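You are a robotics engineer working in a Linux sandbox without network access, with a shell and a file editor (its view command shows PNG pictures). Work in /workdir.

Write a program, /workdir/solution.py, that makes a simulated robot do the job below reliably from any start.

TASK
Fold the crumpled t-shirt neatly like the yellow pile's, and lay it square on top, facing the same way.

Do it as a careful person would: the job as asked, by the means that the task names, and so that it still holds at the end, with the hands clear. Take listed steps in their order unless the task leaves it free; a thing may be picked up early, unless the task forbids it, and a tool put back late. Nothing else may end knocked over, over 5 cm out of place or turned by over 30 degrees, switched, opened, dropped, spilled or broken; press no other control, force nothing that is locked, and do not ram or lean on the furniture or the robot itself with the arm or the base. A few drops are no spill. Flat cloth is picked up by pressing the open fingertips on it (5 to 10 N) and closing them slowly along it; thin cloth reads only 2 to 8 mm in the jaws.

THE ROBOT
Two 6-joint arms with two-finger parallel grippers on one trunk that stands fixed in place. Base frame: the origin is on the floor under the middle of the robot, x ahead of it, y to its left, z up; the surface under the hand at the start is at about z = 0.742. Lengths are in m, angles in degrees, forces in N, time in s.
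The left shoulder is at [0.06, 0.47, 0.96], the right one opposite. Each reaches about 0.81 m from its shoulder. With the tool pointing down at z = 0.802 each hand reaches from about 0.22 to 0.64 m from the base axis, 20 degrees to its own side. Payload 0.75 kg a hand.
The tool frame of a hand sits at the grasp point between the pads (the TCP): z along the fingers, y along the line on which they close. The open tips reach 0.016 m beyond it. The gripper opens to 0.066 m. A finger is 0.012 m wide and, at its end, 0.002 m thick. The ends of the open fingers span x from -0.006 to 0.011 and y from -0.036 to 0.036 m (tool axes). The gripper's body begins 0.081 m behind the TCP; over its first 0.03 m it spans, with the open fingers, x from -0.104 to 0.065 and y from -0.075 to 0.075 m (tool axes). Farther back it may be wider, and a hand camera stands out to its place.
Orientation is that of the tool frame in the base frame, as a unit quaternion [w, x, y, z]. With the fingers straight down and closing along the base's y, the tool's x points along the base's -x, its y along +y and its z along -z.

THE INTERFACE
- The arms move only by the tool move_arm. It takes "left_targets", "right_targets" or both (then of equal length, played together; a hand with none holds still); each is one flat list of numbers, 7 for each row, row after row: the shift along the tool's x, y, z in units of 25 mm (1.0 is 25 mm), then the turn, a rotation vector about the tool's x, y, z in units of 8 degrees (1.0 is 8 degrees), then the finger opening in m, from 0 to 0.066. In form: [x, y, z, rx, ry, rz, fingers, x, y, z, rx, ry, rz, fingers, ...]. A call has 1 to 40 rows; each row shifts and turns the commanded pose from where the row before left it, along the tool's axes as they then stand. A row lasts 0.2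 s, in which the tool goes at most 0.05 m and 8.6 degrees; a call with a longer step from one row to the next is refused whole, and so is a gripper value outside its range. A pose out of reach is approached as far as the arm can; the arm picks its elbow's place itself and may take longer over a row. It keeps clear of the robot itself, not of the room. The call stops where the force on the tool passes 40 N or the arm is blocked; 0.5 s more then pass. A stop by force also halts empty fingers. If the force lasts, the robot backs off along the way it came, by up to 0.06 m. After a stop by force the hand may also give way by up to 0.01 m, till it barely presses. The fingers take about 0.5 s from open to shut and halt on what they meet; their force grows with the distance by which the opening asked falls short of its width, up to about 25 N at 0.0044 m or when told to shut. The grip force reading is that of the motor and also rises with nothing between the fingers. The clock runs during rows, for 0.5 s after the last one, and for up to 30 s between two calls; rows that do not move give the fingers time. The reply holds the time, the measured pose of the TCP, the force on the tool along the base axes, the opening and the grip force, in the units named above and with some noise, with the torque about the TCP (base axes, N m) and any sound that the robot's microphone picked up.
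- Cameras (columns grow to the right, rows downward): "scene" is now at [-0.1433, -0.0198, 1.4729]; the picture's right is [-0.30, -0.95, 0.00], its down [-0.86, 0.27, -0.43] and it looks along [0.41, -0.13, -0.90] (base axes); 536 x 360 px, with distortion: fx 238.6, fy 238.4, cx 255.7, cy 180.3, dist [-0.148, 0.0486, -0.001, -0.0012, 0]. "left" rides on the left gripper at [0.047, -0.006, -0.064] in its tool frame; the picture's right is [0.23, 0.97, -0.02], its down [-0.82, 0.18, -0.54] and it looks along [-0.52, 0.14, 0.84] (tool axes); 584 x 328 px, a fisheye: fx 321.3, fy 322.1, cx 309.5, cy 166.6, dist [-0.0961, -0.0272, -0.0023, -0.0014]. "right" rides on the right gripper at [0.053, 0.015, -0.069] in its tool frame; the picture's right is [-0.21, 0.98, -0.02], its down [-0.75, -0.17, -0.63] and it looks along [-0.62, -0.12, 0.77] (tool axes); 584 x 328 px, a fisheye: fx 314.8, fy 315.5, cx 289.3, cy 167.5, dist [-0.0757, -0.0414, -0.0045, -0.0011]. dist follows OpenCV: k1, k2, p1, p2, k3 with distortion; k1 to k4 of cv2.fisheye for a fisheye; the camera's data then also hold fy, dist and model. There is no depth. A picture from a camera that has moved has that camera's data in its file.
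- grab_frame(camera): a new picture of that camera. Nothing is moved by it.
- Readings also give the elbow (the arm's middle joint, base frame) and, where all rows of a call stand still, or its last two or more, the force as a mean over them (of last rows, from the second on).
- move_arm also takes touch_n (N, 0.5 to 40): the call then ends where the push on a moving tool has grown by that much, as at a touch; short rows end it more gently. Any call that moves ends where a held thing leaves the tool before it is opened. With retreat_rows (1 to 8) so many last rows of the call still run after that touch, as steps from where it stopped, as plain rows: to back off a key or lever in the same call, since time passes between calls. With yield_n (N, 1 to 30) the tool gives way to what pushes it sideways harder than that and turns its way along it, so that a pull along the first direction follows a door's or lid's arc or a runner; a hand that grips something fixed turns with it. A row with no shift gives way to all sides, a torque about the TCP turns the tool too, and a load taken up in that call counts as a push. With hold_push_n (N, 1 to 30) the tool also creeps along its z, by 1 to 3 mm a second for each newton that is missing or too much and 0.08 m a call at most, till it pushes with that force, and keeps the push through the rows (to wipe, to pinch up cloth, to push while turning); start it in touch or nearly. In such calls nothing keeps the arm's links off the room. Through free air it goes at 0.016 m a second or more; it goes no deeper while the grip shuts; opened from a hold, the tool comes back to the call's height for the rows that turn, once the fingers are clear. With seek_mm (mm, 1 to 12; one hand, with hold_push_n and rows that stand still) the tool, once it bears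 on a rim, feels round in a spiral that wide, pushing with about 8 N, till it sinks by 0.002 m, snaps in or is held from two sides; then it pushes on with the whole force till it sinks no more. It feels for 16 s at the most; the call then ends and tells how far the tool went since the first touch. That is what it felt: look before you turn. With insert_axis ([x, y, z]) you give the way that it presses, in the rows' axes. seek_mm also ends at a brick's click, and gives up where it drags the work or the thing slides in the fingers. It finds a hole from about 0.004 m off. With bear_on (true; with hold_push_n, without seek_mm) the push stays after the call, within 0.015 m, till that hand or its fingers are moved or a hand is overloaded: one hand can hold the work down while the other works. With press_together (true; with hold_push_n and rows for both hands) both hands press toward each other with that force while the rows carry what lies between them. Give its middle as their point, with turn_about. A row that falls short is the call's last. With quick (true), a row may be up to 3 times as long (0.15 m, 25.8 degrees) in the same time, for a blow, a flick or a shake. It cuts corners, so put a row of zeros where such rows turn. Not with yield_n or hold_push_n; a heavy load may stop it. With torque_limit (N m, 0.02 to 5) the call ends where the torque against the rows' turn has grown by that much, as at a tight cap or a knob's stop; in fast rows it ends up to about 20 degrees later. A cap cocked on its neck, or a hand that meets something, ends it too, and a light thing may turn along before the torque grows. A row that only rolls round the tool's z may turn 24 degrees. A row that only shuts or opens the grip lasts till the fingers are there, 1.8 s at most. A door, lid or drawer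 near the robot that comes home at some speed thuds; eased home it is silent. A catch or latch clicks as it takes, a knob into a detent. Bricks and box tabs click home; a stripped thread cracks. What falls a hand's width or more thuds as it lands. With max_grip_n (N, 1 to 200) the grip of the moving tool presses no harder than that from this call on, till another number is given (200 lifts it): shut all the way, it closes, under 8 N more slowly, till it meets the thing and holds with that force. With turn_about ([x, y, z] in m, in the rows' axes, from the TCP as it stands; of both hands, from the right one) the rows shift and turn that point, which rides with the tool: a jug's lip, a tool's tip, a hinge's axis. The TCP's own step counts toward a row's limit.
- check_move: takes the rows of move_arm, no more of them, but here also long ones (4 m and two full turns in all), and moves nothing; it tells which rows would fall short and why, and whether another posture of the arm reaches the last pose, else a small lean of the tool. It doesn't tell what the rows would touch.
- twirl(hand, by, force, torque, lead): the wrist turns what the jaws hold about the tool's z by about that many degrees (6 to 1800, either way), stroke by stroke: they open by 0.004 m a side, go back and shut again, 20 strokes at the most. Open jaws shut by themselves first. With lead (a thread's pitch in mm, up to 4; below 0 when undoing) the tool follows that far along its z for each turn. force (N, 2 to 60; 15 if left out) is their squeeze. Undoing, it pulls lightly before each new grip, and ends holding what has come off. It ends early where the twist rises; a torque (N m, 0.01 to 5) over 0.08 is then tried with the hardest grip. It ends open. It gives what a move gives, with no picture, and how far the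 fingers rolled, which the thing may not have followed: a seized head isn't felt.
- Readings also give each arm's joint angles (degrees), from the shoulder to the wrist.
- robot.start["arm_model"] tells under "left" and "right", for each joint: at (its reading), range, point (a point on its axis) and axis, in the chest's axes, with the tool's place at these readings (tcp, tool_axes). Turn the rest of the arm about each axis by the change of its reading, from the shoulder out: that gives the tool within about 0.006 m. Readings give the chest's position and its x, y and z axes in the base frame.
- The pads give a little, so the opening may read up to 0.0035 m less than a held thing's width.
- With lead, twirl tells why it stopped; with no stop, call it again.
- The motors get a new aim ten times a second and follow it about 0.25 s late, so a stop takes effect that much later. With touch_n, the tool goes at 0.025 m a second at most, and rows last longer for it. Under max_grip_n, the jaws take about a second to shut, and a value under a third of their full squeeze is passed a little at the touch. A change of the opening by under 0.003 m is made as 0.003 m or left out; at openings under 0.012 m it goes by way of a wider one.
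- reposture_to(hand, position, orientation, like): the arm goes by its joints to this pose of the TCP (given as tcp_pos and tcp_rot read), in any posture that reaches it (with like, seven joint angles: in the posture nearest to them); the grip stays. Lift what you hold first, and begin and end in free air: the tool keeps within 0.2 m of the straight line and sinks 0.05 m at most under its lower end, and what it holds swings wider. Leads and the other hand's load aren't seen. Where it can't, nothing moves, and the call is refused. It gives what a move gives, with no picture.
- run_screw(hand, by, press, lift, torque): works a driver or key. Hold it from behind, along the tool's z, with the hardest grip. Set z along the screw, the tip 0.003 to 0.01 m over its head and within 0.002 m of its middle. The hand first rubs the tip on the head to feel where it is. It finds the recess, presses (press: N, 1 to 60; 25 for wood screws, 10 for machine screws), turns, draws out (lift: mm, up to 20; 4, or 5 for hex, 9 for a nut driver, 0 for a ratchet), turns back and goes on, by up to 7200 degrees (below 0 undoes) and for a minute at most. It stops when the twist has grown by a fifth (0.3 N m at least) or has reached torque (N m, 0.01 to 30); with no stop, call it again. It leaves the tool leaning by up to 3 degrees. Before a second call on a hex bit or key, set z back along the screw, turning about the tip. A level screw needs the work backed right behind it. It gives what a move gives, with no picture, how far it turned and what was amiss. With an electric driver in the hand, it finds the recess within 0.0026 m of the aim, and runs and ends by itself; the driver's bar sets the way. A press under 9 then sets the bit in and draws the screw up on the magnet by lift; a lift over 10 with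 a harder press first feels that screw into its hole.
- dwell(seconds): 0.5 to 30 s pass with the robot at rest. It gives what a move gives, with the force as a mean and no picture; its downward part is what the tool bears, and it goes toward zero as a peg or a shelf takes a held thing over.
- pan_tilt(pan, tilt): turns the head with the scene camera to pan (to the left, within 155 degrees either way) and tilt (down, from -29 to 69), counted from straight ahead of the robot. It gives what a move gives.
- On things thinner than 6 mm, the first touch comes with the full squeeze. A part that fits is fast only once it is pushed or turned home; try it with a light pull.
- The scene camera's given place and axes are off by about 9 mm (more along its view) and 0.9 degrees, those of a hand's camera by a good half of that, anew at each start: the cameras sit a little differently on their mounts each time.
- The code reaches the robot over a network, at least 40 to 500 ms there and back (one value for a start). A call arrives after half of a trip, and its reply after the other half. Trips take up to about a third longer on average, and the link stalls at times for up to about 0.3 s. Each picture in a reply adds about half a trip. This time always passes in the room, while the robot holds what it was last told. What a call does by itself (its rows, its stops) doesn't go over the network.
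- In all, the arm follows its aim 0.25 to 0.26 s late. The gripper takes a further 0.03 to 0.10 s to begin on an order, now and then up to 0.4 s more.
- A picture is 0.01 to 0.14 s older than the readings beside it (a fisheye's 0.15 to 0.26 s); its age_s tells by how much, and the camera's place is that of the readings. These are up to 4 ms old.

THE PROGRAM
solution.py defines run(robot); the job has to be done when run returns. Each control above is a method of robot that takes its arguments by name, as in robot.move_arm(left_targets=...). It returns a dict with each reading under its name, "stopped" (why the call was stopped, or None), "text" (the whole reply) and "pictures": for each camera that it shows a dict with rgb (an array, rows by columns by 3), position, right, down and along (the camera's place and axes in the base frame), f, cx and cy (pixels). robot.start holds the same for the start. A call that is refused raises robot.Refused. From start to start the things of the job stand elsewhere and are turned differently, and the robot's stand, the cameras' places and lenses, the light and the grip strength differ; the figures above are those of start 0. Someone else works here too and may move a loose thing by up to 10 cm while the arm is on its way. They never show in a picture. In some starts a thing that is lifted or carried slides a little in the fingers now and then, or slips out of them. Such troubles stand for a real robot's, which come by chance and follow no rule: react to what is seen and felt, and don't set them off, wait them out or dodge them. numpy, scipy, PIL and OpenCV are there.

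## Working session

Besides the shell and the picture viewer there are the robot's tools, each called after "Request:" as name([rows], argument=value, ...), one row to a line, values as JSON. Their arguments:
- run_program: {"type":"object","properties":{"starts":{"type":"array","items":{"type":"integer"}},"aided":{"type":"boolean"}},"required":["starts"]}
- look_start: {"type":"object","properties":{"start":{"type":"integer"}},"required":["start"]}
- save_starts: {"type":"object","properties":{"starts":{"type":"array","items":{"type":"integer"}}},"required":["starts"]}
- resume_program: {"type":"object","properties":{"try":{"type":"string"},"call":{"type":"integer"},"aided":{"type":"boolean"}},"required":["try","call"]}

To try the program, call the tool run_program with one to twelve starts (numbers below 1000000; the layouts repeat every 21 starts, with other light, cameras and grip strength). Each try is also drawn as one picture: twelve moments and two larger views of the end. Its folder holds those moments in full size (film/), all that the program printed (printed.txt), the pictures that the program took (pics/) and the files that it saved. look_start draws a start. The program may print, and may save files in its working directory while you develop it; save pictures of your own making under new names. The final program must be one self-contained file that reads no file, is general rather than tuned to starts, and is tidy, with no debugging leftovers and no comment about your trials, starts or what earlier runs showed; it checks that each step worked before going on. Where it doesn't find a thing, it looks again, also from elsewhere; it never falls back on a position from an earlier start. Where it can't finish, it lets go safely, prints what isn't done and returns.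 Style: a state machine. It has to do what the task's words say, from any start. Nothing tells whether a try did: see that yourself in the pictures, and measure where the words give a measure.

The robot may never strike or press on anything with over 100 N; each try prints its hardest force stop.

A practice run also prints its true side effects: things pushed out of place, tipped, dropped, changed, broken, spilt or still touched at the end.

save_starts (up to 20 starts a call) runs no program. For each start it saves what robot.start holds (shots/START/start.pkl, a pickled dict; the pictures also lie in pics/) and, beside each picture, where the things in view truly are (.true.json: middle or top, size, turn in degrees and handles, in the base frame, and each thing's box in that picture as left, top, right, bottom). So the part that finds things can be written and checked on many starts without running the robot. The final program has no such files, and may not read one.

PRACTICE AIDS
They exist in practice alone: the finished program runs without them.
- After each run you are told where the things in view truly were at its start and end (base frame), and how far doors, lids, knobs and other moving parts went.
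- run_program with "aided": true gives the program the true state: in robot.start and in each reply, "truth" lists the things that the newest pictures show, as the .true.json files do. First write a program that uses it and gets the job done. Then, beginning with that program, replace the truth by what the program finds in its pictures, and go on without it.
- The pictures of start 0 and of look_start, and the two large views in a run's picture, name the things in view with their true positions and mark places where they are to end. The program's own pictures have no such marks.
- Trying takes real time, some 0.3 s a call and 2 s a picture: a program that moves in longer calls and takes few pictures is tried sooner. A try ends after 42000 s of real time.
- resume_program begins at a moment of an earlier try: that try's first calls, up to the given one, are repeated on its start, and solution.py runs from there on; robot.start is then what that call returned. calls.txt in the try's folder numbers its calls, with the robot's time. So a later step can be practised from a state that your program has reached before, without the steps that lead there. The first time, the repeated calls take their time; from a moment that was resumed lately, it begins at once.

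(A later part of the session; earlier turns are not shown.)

```bash
cd /workdir; grep -h "fell short" runs/056_start*/log.txt | sed 's/row [0-9]*//' | cut -c1-220 | sort | uniq -c; echo; grep -B7 -A3 "spread_by_hem: a move" runs/056_start44/log.txt | cut -c1-260; echo; grep -n -m1 -B22 "did not rise" runs/056_start42/log.txt | cut -c1-330; grep -n -B7 -A2 -E "force.*(87|86) N" runs/056_start42/log.txt | head -14 | cut -c1-300
```

```text
      4 assess: a move fell short (out of reach)
     35 assess: a move fell short (stopped in  (left hand): the arm was blocked (hand on the other arm); the commanded pose is now the measured one)
      1 assess: a move fell short (stopped in  (left hand): the arm was blocked; the commanded pose is now the measured one)
      1 assess: a move fell short (stopped in  (right hand): the arm was blocked (hand on the other arm); the commanded pose is now the measured one)
      1 spread_by_hem: a move fell short (stopped in  (left hand): the held thing left the tool; the commanded pose is now the measured one)

       r goal [ 0.583 -0.014  0.746 30.729 38.   ] err [-0.  3.  3.] F [-3.8, -3.4, 8.4] M [-0.01, 0.01, 0.05] w 0.003 24.1 J [44, 62, 0, 53, -17, 28, 25]
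  #41 t=75.9 w=724 rows=2  
       l goal [  0.647   0.237   0.778 -39.271  16.   ] err [ -6.  -1. -25.] F [3.8, -2.2, -1.1] M [0.01, -0.08, -0.0] w 0.0018 24.2 J [19, 62, 0, 44, 6, 61, -23]
       r goal [ 0.584 -0.013  0.789 30.729 38.   ] err [ -7.  -2. -28.] F [3.3, 3.2, -1.7] M [-0.03, -0.03, 0.04] w 0.0029 23.8 J [44, 60, 0, 54, -15, 32, 23]
  #42 t=80.2 w=785 rows=13  ['stopped in row 13 (left hand): the held thing left the tool; the commanded pose is now the measured one']
       l goal [  0.74    0.159   1.2   -40.      0.   ] err [  6.   6. -40.] F [-2.9, 0.9, -1.7] M [0.02, -0.04, 0.07] w 0.0 19.1 J [23, 43, 0, 35, 3, 23, -19]
       r goal [ 0.671 -0.099  1.2   30.     0.   ] err [  3.   6. -45.] F [-4.4, -1.8, -1.9] M [-0.02, -0.03, 0.02] w 0.0029 24.0 J [32, 37, 0, 37, 0, 38, 2]
spread_by_hem: a move fell short (stopped in row 13 (left hand): the held thing left the tool; the commanded pose is now the measured one)
STATE recover call 42 wall 785
  #43 t=83.8 w=835 rows=13  
       l goal [  0.516   0.21    0.82  -40.      0.   ] err [ 3.  2. -5.] F [3.3, -1.2, -1.2] M [0.02, -0.01, -0.01] w 0.0 18.6 J [28, 44, 0, 67, 0, 70, -12]

207-       l goal [   0.349    0.231    0.746 -106.47     0.   ] err [20. 30.  7.] F [3.7, 22.2, 13.2] M [-0.23, -3.63, 0.44] w 0.0351 0.0 J [33, 29, 0, 109, 2, 46, -71]
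208-       r goal [ 0.298  0.059  0.758 73.53   0.   ] err [ 15. -18. -14.] F [0.1, -12.6, 7.1] M [-0.14, -0.67, 0.5] w 0.0344 0.0 J [63, 65, 0, 39, 4, 79, -9]
209-  #75 t=138.4 w=1891 rows=6 {'hold_push_n': 3, 'max_grip_n': 200} 
210-       l goal [   0.349    0.231    0.746 -106.47     0.   ] err [15. 31.  8.] F [2.8, 15.9, 5.2] M [-0.05, -1.97, 0.1] w 0.0 24.7 J [33, 29, 0, 109, 2, 48, -70]
211-       r goal [ 0.298  0.059  0.758 73.53   0.   ] err [ 14. -18. -14.] F [-1.2, -11.3, 3.2] M [-0.3, -1.13, 0.29] w 0.0061 6.3 J [63, 65, 0, 40, 4, 79, -10]
212-TRIAL E -5 left 0.0 5.2 0
213-TRIAL E -5 right 0.0061 3.2 0
214-  #76 t=139.7 w=1915 rows=1 {'max_grip_n': 200} 
215-       l goal [   0.364    0.263    0.754 -106.47     0.   ] err [ 3. -7.  3.] F [6.4, 9.5, 6.3] M [0.34, -1.91, -0.04] w 0.0351 0.1 J [34, 28, 0, 110, 2, 46, -74]
216-       r goal [ 0.311  0.04   0.744 73.53   0.   ] err [-2. -0.  1.] F [0.3, -6.7, 5.3] M [0.53, -0.18, -0.12] w 0.0353 0.3 J [63, 62, 0, 46, 4, 74, -12]
217-  #77 t=140.6 w=1927 rows=2  ['left hand out of reach, approached as far as the arm can: row 2 (row 2: the arm would meet the other arm; short by 0.013 m and 0.0 degrees)', 'right hand out of reach, approached as far as the arm can: row 2 (row 2: the arm would meet the other arm; short by 0.012 m and 0.0 degrees)']
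218-       l goal [   0.349    0.231    0.804 -106.47     0.   ] err [ 7.  9. -9.] F [4.3, 19.6, 10.5] M [-0.03, -3.04, 0.46] w 0.0351 0.0 J [37, 23, 0, 109, 2, 52, -71]
219-       r goal [ 0.298  0.059  0.804 73.53   0.   ] err [ -2. -17. -32.] F [-6.0, -23.7, -11.2] M [-0.03, -1.23, -0.15] w 0.0351 0.1 J [64, 61, 0, 42, 4, 82, -11]
220-  #78 t=141.4 w=1928 rows=3  ['right hand out of reach, approached as far as the arm can: row 1 (row 1: the arm would meet the other arm; short by 0.02 m and 5.0 degrees)']
221-       l goal [   0.402    0.216    0.774 -106.47     0.   ] err [-26.   5.  26.] F [0.8, 14.0, 7.9] M [-0.02, -1.95, 0.48] w 0.0351 0.0 J [38, 24, 0, 106, 1, 50, -70]
222-       r goal [ 0.351  0.043  0.774 73.53   4.   ] err [-46.   3.  -5.] F [1.6, -3.5, -9.6] M [-0.27, -0.85, 0.11] w 0.0351 0.1 J [64, 61, 0, 42, 3, 79, -10]
223-assess: a move fell short (out of reach)
224-STATE recover call 78 wall 1928
225-STATE assess call 78 wall 1928
226-  #79 t=142.4 w=1936 rows=11 {'quick': True} ['stopped in row 3 (right hand): the force on the tool passed its limit at 87 N (the readings are from after the stop); the commanded pose is now the measured one']
227-       l goal [0.27 0.52 1.04 0.   0.  ] err [  84. -324. -226.] F [-0.7, 0.3, 0.5] M [-0.01, 0.0, -0.03] w 0.0351 0.0 J [43, 22, 0, 107, -1, 49, -66]
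228-       r goal [ 0.27 -0.6   1.06  0.    0.  ] err [  16.  642. -312.] F [-2.1, -4.1, 0.2] M [-0.0, -0.07, 0.03] w 0.0351 0.1 J [67, 60, 0, 49, 0, 73, -8]
229:assess: a hand did not rise
219-       r goal [ 0.298  0.059  0.804 73.53   0.   ] err [ -2. -17. -32.] F [-6.0, -23.7, -11.2] M [-0.03, -1.23, -0.15] w 0.0351 0.1 J [64, 61, 0, 42, 4, 82, -11]
220-  #78 t=141.4 w=1928 rows=3  ['right hand out of reach, approached as far as the arm can: row 1 (row 1: the arm would meet the other arm; short by 0.02 m and 5.0 degrees)']
221-       l goal [   0.402    0.216    0.774 -106.47     0.   ] err [-26.   5.  26.] F [0.8, 14.0, 7.9] M [-0.02, -1.95, 0.48] w 0.0351 0.0 J [38, 24, 0, 106, 1, 50, -70]
222-       r goal [ 0.351  0.043  0.774 73.53   4.   ] err [-46.   3.  -5.] F [1.6, -3.5, -9.6] M [-0.27, -0.85, 0.11] w 0.0351 0.1 J [64, 61, 0, 42, 3, 79, -10]
223-assess: a move fell short (out of reach)
224-STATE recover call 78 wall 1928
225-STATE assess call 78 wall 1928
226:  #79 t=142.4 w=1936 rows=11 {'quick': True} ['stopped in row 3 (right hand): the force on the tool passed its limit at 87 N (the readings are from after the stop); the commanded pose is now the measured one']
227-       l goal [0.27 0.52 1.04 0.   0.  ] err [  84. -324. -226.] F [-0.7, 0.3, 0.5] M [-0.01, 0.0, -0.03] w 0.0351 0.0 J [43, 22, 0, 107, -1, 49, -66]
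228-       r goal [ 0.27 -0.6   1.06  0.    0.  ] err [  16.  642. -312.] F [-2.1, -4.1, 0.2] M [-0.0, -0.07, 0.03] w 0.0351 0.1 J [67, 60, 0, 49, 0, 73, -8]
```

```bash
cd /workdir && wc -l src/*.py && cat src/00_head.py src/10_arms.py
```

```text
   79 src/00_head.py
  185 src/10_arms.py
   72 src/20_camera.py
  270 src/30_cloth.py
   52 src/35_push.py
  239 src/40_bench.py
  359 src/50_job.py
 1256 total
"""Spread out a crumpled t-shirt, fold it and lay it square on the pile of folded ones."""
import collections
import contextlib
import itertools

import cv2
import numpy as np
from scipy import ndimage
from scipy.optimize import least_squares
from scipy.spatial.transform import Rotation

LEFT, RIGHT = HANDS = ("left", "right")
SIDE = {LEFT: 1, RIGHT: -1}
UP = np.array([0.0, 0.0, 1.0])


class Setback(Exception):
    """A step did not work: the job goes on from a fresh look at the table."""


class Lost(Setback):
    """Something is not seen: the job goes on with a look from elsewhere."""


class Failure(Exception):
    """The job can't be finished."""


def unit(v):
    return np.asarray(v, float) / (np.linalg.norm(v) + 1e-12)


def apart(a, b):
    """The distance of two places as seen from above."""
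    return float(np.linalg.norm(np.subtract(a[:2], b[:2])))


def heading(v):
    return float(np.degrees(np.arctan2(v[1], v[0])))


def direction(angle):
    return np.array([np.cos(np.radians(angle)), np.sin(np.radians(angle))])


def turn2(angle):
    c, s = direction(angle)
    return np.array([[c, -s], [s, c]])


def wrap(angle, period=360.0):
    return (angle + period / 2) % period - period / 2


def at(xy, z):
    return np.array([xy[0], xy[1], z], float)


class Frame:
    """A place on the table with a heading. Its own coordinates are: ahead, to the left."""

    def __init__(self, centre, facing):
        self.centre, self.facing = np.asarray(centre, float), float(facing)

    def place(self, points):
        return self.centre + np.asarray(points) @ turn2(self.facing).T

    def local(self, points):
        return (np.asarray(points) - self.centre) @ turn2(self.facing)

    def within(self, other, distance, angle):
        return apart(self.centre, other.centre) < distance and abs(wrap(self.facing - other.facing)) < angle


def across(left, right):
    """The frame between two places that has the first one to its left."""
    return Frame((left[:2] + right[:2]) / 2, wrap(heading(left - right) - 90))


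# ---------------------------------------------------------------- arms

SHOULDER = {LEFT: np.array([0.06, 0.47, 0.96]), RIGHT: np.array([0.06, -0.47, 0.96])}
UPPER_ARM, FOREARM, WRIST_TO_TCP, TIP = 0.3058, 0.30, 0.20, 0.016
LOWEST_UPPER_ARM = np.radians(11)
TIP_IN_TOOL = np.array([0.002, 0.0, TIP])
STAND_EDGE = 0.245      # the fingertips stay ahead of this x when low, clear of the robot's stand
MAX_PITCH = 44          # leaning farther, the hand's body would touch the table
FINGER_TAPER = 12       # leaning by this much, a finger's flank stands upright
SHUT, WIDE = 0.0, 0.066


def waypoint(xy, z, yaw, pitch, opening, roll=0.0):
    """A place of the fingertips. Yaw heads square to the closing line; they lean that way by pitch, to its left by roll."""
    return np.array([xy[0], xy[1], z, yaw, pitch, opening, roll], float)


def changed(point, xy=None, z=None, yaw=None, pitch=None, opening=None, roll=None):
    old = (point[:2], *point[2:])
    return waypoint(*(o if n is None else n for o, n in zip(old, (xy, z, yaw, pitch, opening, roll))))


def bearing(hand, xy):
    return heading(np.asarray(xy[:2]) - SHOULDER[hand][:2])


def leaning(toward, angles):
    axis = at(direction(toward - 90), 0)
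    return Rotation.from_rotvec(np.multiply.outer(np.radians(angles), axis)).as_matrix()


def tool_axes(yaw, pitch):
    c, s = direction(yaw)
    return leaning(yaw, pitch) @ np.array([[-c, -s, 0], [-s, c, 0], [0, 0, -1]])


def spare_reach(hand, tip, rot):
    wrist = tip - (WRIST_TO_TCP + TIP) * rot[..., 2] - SHOULDER[hand]
    out, up = np.hypot(wrist[..., 0], wrist[..., 1]), wrist[..., 2]
    rise = np.maximum(np.arctan2(up, out), LOWEST_UPPER_ARM)
    beyond_elbow = np.hypot(out - UPPER_ARM * np.cos(rise), up - UPPER_ARM * np.sin(rise))
    return FOREARM - beyond_elbow - 0.014


def tool_pose(hand, point):
    """TCP place and axes for a waypoint; the hand leans outward as far as its reach calls for."""
    tip, (yaw, pitch, _, roll) = point[:3], point[3:]
    rot = leaning(yaw + 90, roll) @ tool_axes(yaw, pitch)
    if spare_reach(hand, tip, rot) < 0:
        out, angles = bearing(hand, tip), np.arange(0.0, 130.0, 2.0)
        spare = spare_reach(hand, tip, leaning(out, angles) @ rot)
        best = int(spare.argmax()) + 1
        rot = leaning(out, np.interp(0, np.maximum.accumulate(spare[:best]), angles[:best])) @ rot
        tip = tip + at(1.3 * min(spare.max(), 0) * direction(out), 0)
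    return tip - rot @ TIP_IN_TOOL, rot


def stance(hand, tip, yaw=None, pitch=0.0):
    """The yaw and pitch nearest to those wished that set both fingertips down at a place, or None."""
    out = bearing(hand, tip)
    wish = out if yaw is None else yaw
    if tip[0] < STAND_EDGE:
        return None
    options = []
    pitches = np.arange(-MAX_PITCH, MAX_PITCH + 1.0, 2.0)
    for y in wish + np.arange(-90.0, 91.0, 5.0):
        fits = pitches[spare_reach(hand, tip, tool_axes(y, pitches)) >= 0]
        clears_stand = tip[0] - 0.075 * abs(direction(y)[1]) > STAND_EDGE - 0.04
        if len(fits) and clears_stand and abs(y - out) < 160:
            p = fits[np.abs(fits - pitch).argmin()]
            options.append(((y - wish) ** 2 + 3 * (p - pitch) ** 2, y, p))
    return min(options)[1:] if options else None


class Arms:
    """Moves the hands along waypoints given in the base frame."""

    def __init__(self, robot):
        self.robot, self.reading = robot, robot.start
        self.offset = {hand: np.zeros(2) for hand in HANDS}
        self.sent = {hand: self.read_pose(hand) for hand in HANDS}
        self.goal = {}
        for hand in HANDS:
            tip = self.tip(hand)
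            self.goal[hand] = waypoint(tip, tip[2], heading(self.sent[hand][1][:, 1]) - 90, 0, min(self.width(hand), WIDE))

    def read_pose(self, hand):
        w, x, y, z = self.reading[hand + "_tcp_rot"]
        return np.array(self.reading[hand + "_tcp_pos"]), Rotation.from_quat([x, y, z, w]).as_matrix()

    def tip(self, hand):
        pos, rot = self.read_pose(hand)
        return pos + rot @ TIP_IN_TOOL + at(self.offset[hand], 0)

    def width(self, hand):
        return self.reading[hand + "_gripper_width"]

    def thickness(self, hand):
        """How thick the cloth in the jaws would be without their squeeze."""
        return self.width(hand) + 0.00004 * self.reading[hand + "_grasp_force"]

    def force(self, hand):
        return np.array(self.reading[hand + "_ft_force"])

    def holds(self, hand):
        return self.goal[hand][5] == SHUT and 0.0007 < self.width(hand) < 0.03

    def move(self, paths, speed=0.22, smooth=False, **options):
        """Plays the hands' paths together. Returns whether they were followed to the end."""
        spin = 22.0 if options.get("quick") else 7.5
        paths = {hand: np.array([self.goal[hand], *path]) for hand, path in paths.items()}
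        count = len(next(iter(paths.values())))
        pieces = [slice(0, count)] if smooth else [slice(i, i + 2) for i in range(count - 1)]
        steps = []
        for piece in pieces:
            steps += self.sampled({hand: path[piece] for hand, path in paths.items()}, 0.2 * speed, spin)
        return self.play(steps, **options)

    @staticmethod
    def sampled(paths, stride, spin):
        """One waypoint a row for each hand, evenly paced."""
        def along(path, t):
            i = min(int(t), len(path) - 2)
            return changed(path[i] + (t - i) * (path[i + 1] - path[i]), opening=path[i + 1][5])

        last = len(next(iter(paths.values()))) - 1
        fine = np.linspace(0, last, max(4 * last, 24) + 1)
        cost = np.full(len(fine) - 1, 1e-6)
        for hand, path in paths.items():
            places, axes = zip(*(tool_pose(hand, along(path, t)) for t in fine))
            rots = Rotation.from_matrix(np.array(axes))
            cost = np.maximum(cost, np.linalg.norm(np.diff(places, axis=0), axis=1) / stride)
            cost = np.maximum(cost, np.degrees((rots[:-1].inv() * rots[1:]).magnitude()) / spin)
        total = np.r_[0, np.cumsum(cost)]
        times = np.interp(np.linspace(0, total[-1], int(np.ceil(total[-1])) + 1)[1:], total, fine)
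        return [{hand: along(path, t) for hand, path in paths.items()} for t in times]

    def play(self, steps, **options):
        """Sends one row for each step, or more where a step is too long for one."""
        scale = 3 if options.get("quick") else 1
        hands = list(steps[0])
        rows = {hand: [] for hand in hands}
        for step in steps:
            moves = {}
            for hand in hands:
                pos, rot = tool_pose(hand, step[hand])
                moves[hand] = (pos - at(self.offset[hand], 0) - self.sent[hand][0],
                               Rotation.from_matrix(self.sent[hand][1].T @ rot).as_rotvec(degrees=True))
            parts = int(max(max(np.linalg.norm(s) / 0.049, np.linalg.norm(t) / 8.4) for s, t in moves.values()) / scale) + 1
            for hand, (shift, turn) in moves.items():
                for _ in range(parts):
                    pos, rot = self.sent[hand]
                    rows[hand].append([*(rot.T @ shift / parts / 0.025), *(turn / parts / 8), step[hand][5]])
                    self.sent[hand] = pos + shift / parts, rot @ Rotation.from_rotvec(turn / parts, degrees=True).as_matrix()
                self.goal[hand] = step[hand]
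        for first in range(0, len(rows[hands[0]]), 40):
            targets = {hand + "_targets": np.ravel(rows[hand][first:first + 40]).tolist() for hand in hands}
            self.send(hands, self.robot.move_arm, **targets, **options)
            if self.reading["stopped"] or any(f"{hand} hand out of reach" in self.reading["text"] for hand in hands):
                self.resume_from_readings(hands)
                return False
        return True

    def reposture(self, hand, point):
        """Takes a hand to a waypoint by its joints, into a posture like the one it started in."""
        pos, rot = tool_pose(hand, point)
        self.send([hand], self.robot.reposture_to, hand=hand, position=pos.tolist(),
                  orientation=np.roll(Rotation.from_matrix(rot).as_quat(), 1).tolist(),
                  like=[float(angle) for angle in self.robot.start[hand + "_joint angles"]])
        self.goal[hand], self.sent[hand] = point, (pos, rot)

    def send(self, hands, control, **arguments):
        try:
            self.reading = control(**arguments)
        except self.robot.Refused as refusal:
            self.resume_from_readings(hands)
            raise Setback(f"a move was refused ({refusal})") from None

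    def resume_from_readings(self, hands):
        for hand in hands:
            self.sent[hand] = self.read_pose(hand)
            tip = self.tip(hand)
            self.goal[hand] = changed(self.goal[hand], xy=tip, z=tip[2])
```

```bash
cd /workdir && cat src/50_job.py | head -420
```

```text
# ---------------------------------------------------------------- the job

# Ways of laying down cloth that hangs from both hands: (distance ahead of where the hands end, height).
DRAPE = [(0.361, 0.34), (0.285, 0.294), (0.171, 0.23), (0.076, 0.129), (0.0, 0.013)]
ZIGZAG = ([(0.20, 0.36, 0.0, 8), (-0.025, 0.39)],
          [(-0.01, 0.345), (0.08, 0.265, 0.0, 4), (0.226, 0.205, 0.024, 10)],
          [(0.156, 0.174, 0.011, 6), (0.104, 0.124, 0.003), (0.048, 0.077), (0.0, 0.07)])
DOUBLE_OVER = [(0.23, 0.265), (0.22, 0.225), (0.14, 0.14), (0.05, 0.06), (0.0, 0.022)]
LONG_DRAPE = [(0.425, 0.46), (0.42, 0.39), (0.23, 0.26), (0.11, 0.14), (0.025, 0.03), (0.0, 0.014)]

# Where the halved shirt is pinched, from its panel's right corner at the waist (toward the collar, to its left).
CREASE = {LEFT: np.array([0.018, -0.001]), RIGHT: np.array([0.146, 0.011])}
CREASE_PITCH, CREASE_OPENING = {LEFT: 0, RIGHT: -26}, 0.052
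BOTH_HALVES = 0.0046                            # the least thickness of a pinch that holds them
GATHERED = np.array([0.0, 0.008])               # how much farther in a second pinch is set
SPREAD = {LEFT: np.array([0.003, 0.02]), RIGHT: np.array([0.003, 0.016])}   # of the cloth beyond the pinches as they open

OPENING_PLACE = Frame((0.355, 0.16), -20)       # of the corners that the shirt is first spread by
HALVING_PLACE = Frame((0.398, 0.230), -70)      # of the halved shirt's waist
WORK_PLACE = Frame((0.378, -0.127), -14)        # of the pile while both hands have to reach it
DROP_PLACE = (0.40, 0.17)                       # of a shirt that has to be begun afresh
STAND_CLEARANCE = 0.205                         # nearer than this x, the grown pile could touch the robot's stand
OUT, BACK = "out", "back"                       # the ways of the pile, to its work place and home

HEAD_POSES = [(-5, 50), (-12, 55), (3, 46)]
FREE_YAW = {LEFT: -40.0, RIGHT: 45.0}
MOST_SWING = 75         # with the line between the hands turned farther, the arms would meet
MOST_STEPS, MOST_SURVEYS, MOST_PUSHES, MOST_FOLDS = 130, 7, 12, 3


class Job:
    """The state machine: each state is a method that does one step and returns the next state."""

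    def __init__(self, robot):
        self.bench = Bench(robot)
        self.visits = collections.Counter()
        self.stretched = False  # whether the shirt has just been laid out between opposite corners
        self.spreads = 0        # how often in a row it has been laid out flat
        self.halved = False     # whether it has been folded in half
        self.takes = 0          # how often its crease has been pinched since, each time gathering more cloth
        self.ridged = False     # whether it lies on the pile as the fingers left it
        self.folds = 0          # how often it has been laid on the pile
        self.grips = None       # where the next step takes the cloth
        self.crease = None      # where that is on the halved shirt, from its middle
        self.home = None        # where the pile belongs
        self.pile_away = False
        self.pushes = collections.Counter()     # how often in a row it has been pushed the same way

    def run(self):
        state = self.survey
        while state:
            self.visits[state.__name__] += 1
            try:
                if self.visits.total() > MOST_STEPS:
                    raise Failure("it took too many steps")
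                state = state()
            except Setback as setback:
                print(f"{state.__name__}: {setback}")
                state = self.survey if isinstance(setback, Lost) else self.recover
            except Failure as failure:
                state = self.give_up(failure)

    @property
    def free_y(self):
        """The table is free to the left of this line."""
        return float(np.clip(self.home.corners[:, 1].max(), -0.17, -0.10))

    def recover(self):
        self.bench.set_down()
        return self.assess if self.bench.cam and self.home else self.survey

    def give_up(self, reason):
        """Lets go, puts the pile back if it can, and tells what isn't done."""
        bench = self.bench
        with contextlib.suppress(Setback, Failure):
            bench.set_down()
            bench.look()
            while self.pile_away and bench.find_pile():
                self.return_pile()
        with contextlib.suppress(Setback):
            bench.let_go()
            bench.park()
        if not bench.load:
            print(f"Not done: the shirt does not lie folded on the pile ({reason}).")
        if self.pile_away:
            print(f"Not done: the pile is not back in its place ({reason}).")

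    # Looking

    def survey(self):
        """Turns the head to a new place, calibrates its camera and finds the pile."""
        bench = self.bench
        if self.visits["survey"] > MOST_SURVEYS:
            raise Failure("the shirt and the pile were not found")
        bench.set_down()
        pan, tilt = HEAD_POSES[(self.visits["survey"] - 1) % len(HEAD_POSES)]
        bench.calibrate(pan, tilt)
        if self.home:
            return self.assess
        bench.look()
        if not bench.find_pile():
            raise Lost("the pile is not in view")
        return self.feel_table

    def feel_table(self):
        """Feels how high the table is, at a bare place."""
        bench = self.bench
        shirt = bench.beside_pile()
        if shirt is None:
            raise Lost("the loose shirt is not in view")
        bare = np.array([(0.40, 0.36), (0.30, 0.40), (0.52, 0.38), (0.36, 0.05)])
        bench.table_z = bench.touch(LEFT, bare[np.maximum(shirt.depth(bare), -0.08).argmin()], 0.025, -0.025)
        bench.find_pile()
        self.home = bench.pile
        return self.assess

    def assess(self):
        """Looks at what the last step has left and chooses the next one."""
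        bench, last_pile = self.bench, self.bench.pile
        bench.look()
        pile_shows = bench.find_pile()
        shirt = bench.beside_pile(0.013 if self.halved else 0.006)
        if bench.load and pile_shows:
            return self.return_pile
        if shirt is None and self.visits["fold_onto_pile"] and (not bench.load or self.visits["survey"] > 2):
            bench.pile = last_pile
            return self.inspect
        if shirt is None:
            raise Lost("the loose shirt is not in view")
        state = pile_shows and self.halved and self.plan_side_folds(shirt)
        if not state and (self.pile_away or not pile_shows) and bench.pile.gap(shirt.outline).min() < 0.04:
            return self.clear_pile
        if not pile_shows:
            raise Lost("the pile is not in view")
        if not self.pile_away and not bench.pile.within(self.home, 0.025, 12):
            self.home = bench.pile
        if state:
            return state
        self.halved = False
        return self.return_pile if self.pile_away else self.plan_half_fold(shirt) or self.plan_unfolding(shirt)

    # Unfolding

    def plan_pair(self, shirt, left, right):
        """Chooses a grip for each hand at these places or close by. Tells whether both can be taken."""
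        swing, self.grips = across(left, right).facing, {}
        if abs(swing) > MOST_SWING:
            return False
        for hand, place in zip(HANDS, (left, right)):
            grips = (self.bench.grip(hand, xy, FREE_YAW[hand] + swing) for xy in shirt.places_near(place))
            self.grips[hand] = next((grip for grip in grips if grip is not None), None)
        return all(grip is not None for grip in self.grips.values()) and apart(*self.grips.values()) > 0.15

    def plan_unfolding(self, shirt):
        """Takes the hem or the cuffs if both hands can reach them, else one hand draws the shirt out."""
        bench, hem = self.bench, shirt.hem()
        stretched, self.stretched = self.stretched, False
        untried = [xy for xy in shirt.corners() if all(apart(xy, place) > 0.07 for place in bench.let_go_at)]
        pairs, state = [], self.spread_by_corners
        if hem and self.spreads < 4:
            # Taken by a far hem the shirt turns over, by a near one it keeps its face.
            pairs, state = [hem[::-1]] if shirt.flat and not shirt.sun else [hem[::-1], hem], self.spread_by_hem
        elif stretched and untried and not shirt.heaped:
            # Between a cuff and the opposite end of the hem the other cuff shows, nearer to the second of them.
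            other = max(untried, key=lambda xy: sum(apart(xy, place) for place in bench.let_go_at))
            cuff = shirt.corner_near(max(bench.let_go_at, key=lambda place: apart(place, other)))
            pairs = [(cuff, other), (other, cuff)]
        elif shirt.heaped and self.visits["spread_by_corners"] < 3 and not self.visits["spread_by_hem"]:
            pairs = [shirt.side_corners()]
        if any(self.plan_pair(shirt, *pair) for pair in pairs):
            return state
        places = ([shirt.right_cuff(hem)] if hem else []) + untried + [shirt.centre]
        for hand, state in ((LEFT, self.draw_out), (RIGHT, self.fetch)):
            for xy in itertools.chain.from_iterable(map(shirt.places_near, places)):
                self.grips = {hand: bench.grip(hand, xy)}
                if self.grips[hand] is not None:
                    return state
        raise Failure("the shirt lies out of reach")

    def lay_out(self, end, span, way, opening=0.04):
        self.bench.pinch(self.grips)
        self.bench.lay(end, span, way)
        self.bench.let_go(opening)
        return self.assess

    def spread_by_corners(self):
        """Lifts the shirt by a corner on each side, draws the two apart and lays it down."""
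        return self.lay_out(OPENING_PLACE, 0.41, DRAPE)

    def spread_by_hem(self):
        """Hangs the shirt from both ends of its hem and lays it out flat, with the collar ahead."""
        self.spreads += 1
        return self.lay_out(Frame((0.295, self.free_y + 0.31), -15), 0.268, LONG_DRAPE)

    def fetch(self):
        """Lifts the shirt with one hand and sets it down on the free part of the table."""
        bench, (hand,) = self.bench, self.grips
        self.halved = False
        bench.pinch(self.grips)
        lifted, yaw = changed(bench.arms.goal[hand], z=bench.table_z + 0.36), bearing(hand, DROP_PLACE)
        bench.carry({hand: [lifted, bench.over(DROP_PLACE, 0.42, yaw), bench.over(DROP_PLACE, 0.08, yaw)]})
        bench.let_go()
        return self.assess

    def draw_out(self):
        """Hangs the shirt from one corner and trails it along the table, so that the opposite corner lies farthest."""
        bench = self.bench
        self.spreads = 0
        bench.pinch(self.grips)
        lifted = changed(bench.arms.goal[LEFT], z=bench.table_z + 0.1)
        bench.carry({LEFT: [lifted, bench.over((0.44, self.free_y + 0.06), 0.52, -55)]}, speed=0.22)
        bench.carry({LEFT: [bench.over((0.44, self.free_y + 0.55), 0.04, -55)]}, speed=0.22)
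        return self.stretch

    def stretch(self):
        """Takes the trailing corner as well and lays the shirt out between the two."""
        bench = self.bench
        bench.look()
        held, shirt = bench.arms.tip(LEFT)[:2], bench.beside_pile()
        grip = shirt and bench.grip(RIGHT, shirt.far_end(held), FREE_YAW[RIGHT])
        if grip is None or apart(grip, held) < 0.2:
            raise Setback("the trailing corner can't be taken")
        self.grips = {RIGHT: grip}
        self.lay_out(OPENING_PLACE, apart(grip, held), DRAPE)
        self.stretched = True
        return self.assess

    # Folding

    def plan_half_fold(self, shirt):
        waist = shirt.waist(0.97 * self.bench.pile.size[0])
        if waist is None:
            return None
        pleated, hem = np.ptp(shirt.sun.local(shirt.outline)[:, 1]) < 0.95 * SLEEVE_SPAN, shirt.hem()
        if pleated and self.spreads < 2 and hem and self.plan_pair(shirt, *hem):
            return self.spread_by_hem
        facing = across(*waist).facing
        yaws = {LEFT: facing - 90, RIGHT: facing + 90}
        self.grips = {hand: self.bench.grip(hand, xy, yaws[hand]) for hand, xy in zip(HANDS, waist)}
        if abs(facing) < 50 and all(grip is not None and abs(grip[3] - yaws[hand]) < 32 for hand, grip in self.grips.items()):
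            return self.fold_in_half

    def fold_in_half(self):
        """Lifts the shirt by its waist and lays it down with the collar's half on top."""
        self.lay_out(HALVING_PLACE, apart(*self.grips.values()) + 0.008, DOUBLE_OVER, opening=0.03)
        self.halved, self.spreads, self.takes = True, 0, 0
        return self.assess

    def plan_side_folds(self, shirt):
        pile = self.bench.pile
        panel = shirt.halved(pile.size[1])
        if panel is None:
            return None
        self.crease = {hand: CREASE[hand] + min(self.takes, 1) * GATHERED - panel.size / 2 for hand in HANDS}
        self.grips = {hand: self.bench.grip(hand, panel.place(self.crease[hand]), panel.facing, CREASE_PITCH[hand], CREASE_OPENING)
                      for hand in HANDS}
        if all(grip is not None and abs(grip[3] - panel.facing) < 32 for grip in self.grips.values()):
            return self.take_crease if self.pile_arrived(OUT) else self.bring_pile

    def take_crease(self):
        """Pinches the halved shirt at both ends of its right crease. The third time, a thin pinch has to do."""
        bench = self.bench
        self.takes += 1
        bench.pinch(self.grips)
        if bench.arms.thickness(RIGHT) < BOTH_HALVES and self.takes < 3:
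            bench.misses[RIGHT] += 1
            raise Setback("a pinch took the upper half only")
        return self.fold_onto_pile

    def fold_onto_pile(self):
        """Lifts the shirt by that crease, so that its right side falls behind it, and lays it on the pile over its left side."""
        bench = self.bench
        self.halved, self.ridged = False, True
        end = across(*(bench.pile.place(self.crease[hand] + SPREAD[hand]) for hand in HANDS))
        bench.lay(end, apart(*self.grips.values()) + 0.008, *ZIGZAG, right_pitch=-8)
        bench.let_go(0.03)
        self.folds += 1
        return self.inspect

    def smooth(self):
        """Flattens the ridge that the pinches have left, by opening the fingers on it at three places."""
        bench, pile, path = self.bench, self.bench.pile, []
        for ahead in (0.27, -0.06, -0.38):
            low = bench.over(pile.place(pile.size * [ahead, -0.35]), PILE_HEIGHT + 0.016, pile.facing, 0, 0.013)
            opened = changed(low, xy=low[:2] + 0.006 * direction(pile.facing - 90), opening=0.035)
            path += [changed(low, z=low[2] + 0.055), low, low, low, opened, opened, changed(opened, z=low[2] + 0.055)]
        bench.go({RIGHT: [changed(path[0], z=bench.table_z + 0.15)]}, **BRISK)
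        bench.go({RIGHT: path}, leeway=0.02)
        return self.inspect

    def inspect(self):
        """Checks that the shirt lies square on the pile, before the pile goes back and after."""
        bench = self.bench
        bench.look()
        top, pile = bench.on_pile(), bench.pile
        disorder = bench.disorder(top)
        neat = disorder < 1
        if not neat and (self.folds < MOST_FOLDS or disorder == np.inf):
            print("inspect: the shirt does not lie square on the pile")
            return self.clear_pile
        room_to_spread = -pile.local(top.outline)[:, 1].min() < (pile.size[1] + LEEWAY) / 2
        ridged, self.ridged = self.ridged, False
        if ridged and room_to_spread:
            return self.smooth
        if self.pile_away:
            mark = top.mark() or pile
            bench.load = Frame(mark.local(pile.centre), pile.facing - mark.facing)
            return self.return_pile
        print("The shirt lies folded on the pile." if neat else "Not done: the shirt lies on the pile, but not square.")
        return None

    def clear_pile(self):
        """Chooses where to take the shirt off the pile, or away from it."""
        bench, pile = self.bench, self.bench.pile
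        bench.load = None
        shirt = bench.beside_pile()
        beside = [(xy, 0.0) for xy in sorted(shirt.corners() if shirt else [], key=pile.gap)[::-1] if pile.gap(xy) > 0.04]
        on_top = pile.place(0.05 * direction(120 * (self.visits["clear_pile"] - 1)))
        for (xy, height), hand in itertools.product(beside + [(on_top, PILE_HEIGHT + 0.006)], (RIGHT, LEFT)):
            grip = bench.grip(hand, xy, opening=CREASE_OPENING)
            if grip is not None:
                self.grips = {hand: changed(grip, z=grip[2] + height)}
                return self.fetch
        raise Failure("the shirt lies out of reach")

    # Moving the pile

    def pile_goal(self, way):
        facing = np.clip(self.bench.pile.facing, WORK_PLACE.facing - 3, WORK_PLACE.facing + 3)
        clearance = np.clip(STAND_CLEARANCE - self.home.corners[:, 0].min(), 0, 0.02)
        return Frame(self.home.centre + [clearance, 0], self.home.facing) if way == BACK else Frame(WORK_PLACE.centre, facing)

    def pile_arrived(self, way):
        """Whether the pile is near enough to its goal; after many pushes, less near will do."""
        slack = np.clip((self.pushes[way] + 1) / 4, 1, 2)
        return self.bench.pile.within(self.pile_goal(way), slack * 0.015, slack * 8)

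    def slide_pile(self, way):
        self.pile_away, self.pushes = True, collections.Counter({way: self.pushes[way] + 1})
        if self.pushes[way] > MOST_PUSHES:
            raise Failure("the pile doesn't go where it is pushed")
        self.bench.push_pile(next_push(self.bench.pile, self.pile_goal(way), WORK_PLACE.centre[1]))

    def bring_pile(self):
        """Slides the pile to where both hands reach it."""
        self.slide_pile(OUT)
        return self.assess if self.pile_arrived(OUT) else self.bring_pile

    def return_pile(self):
        """Slides the pile back to its place."""
        if not self.pile_arrived(BACK):
            self.slide_pile(BACK)
            return self.return_pile
        self.pile_away = False
        return self.inspect if self.bench.load else self.assess


def run(robot):
    Job(robot).run()
```

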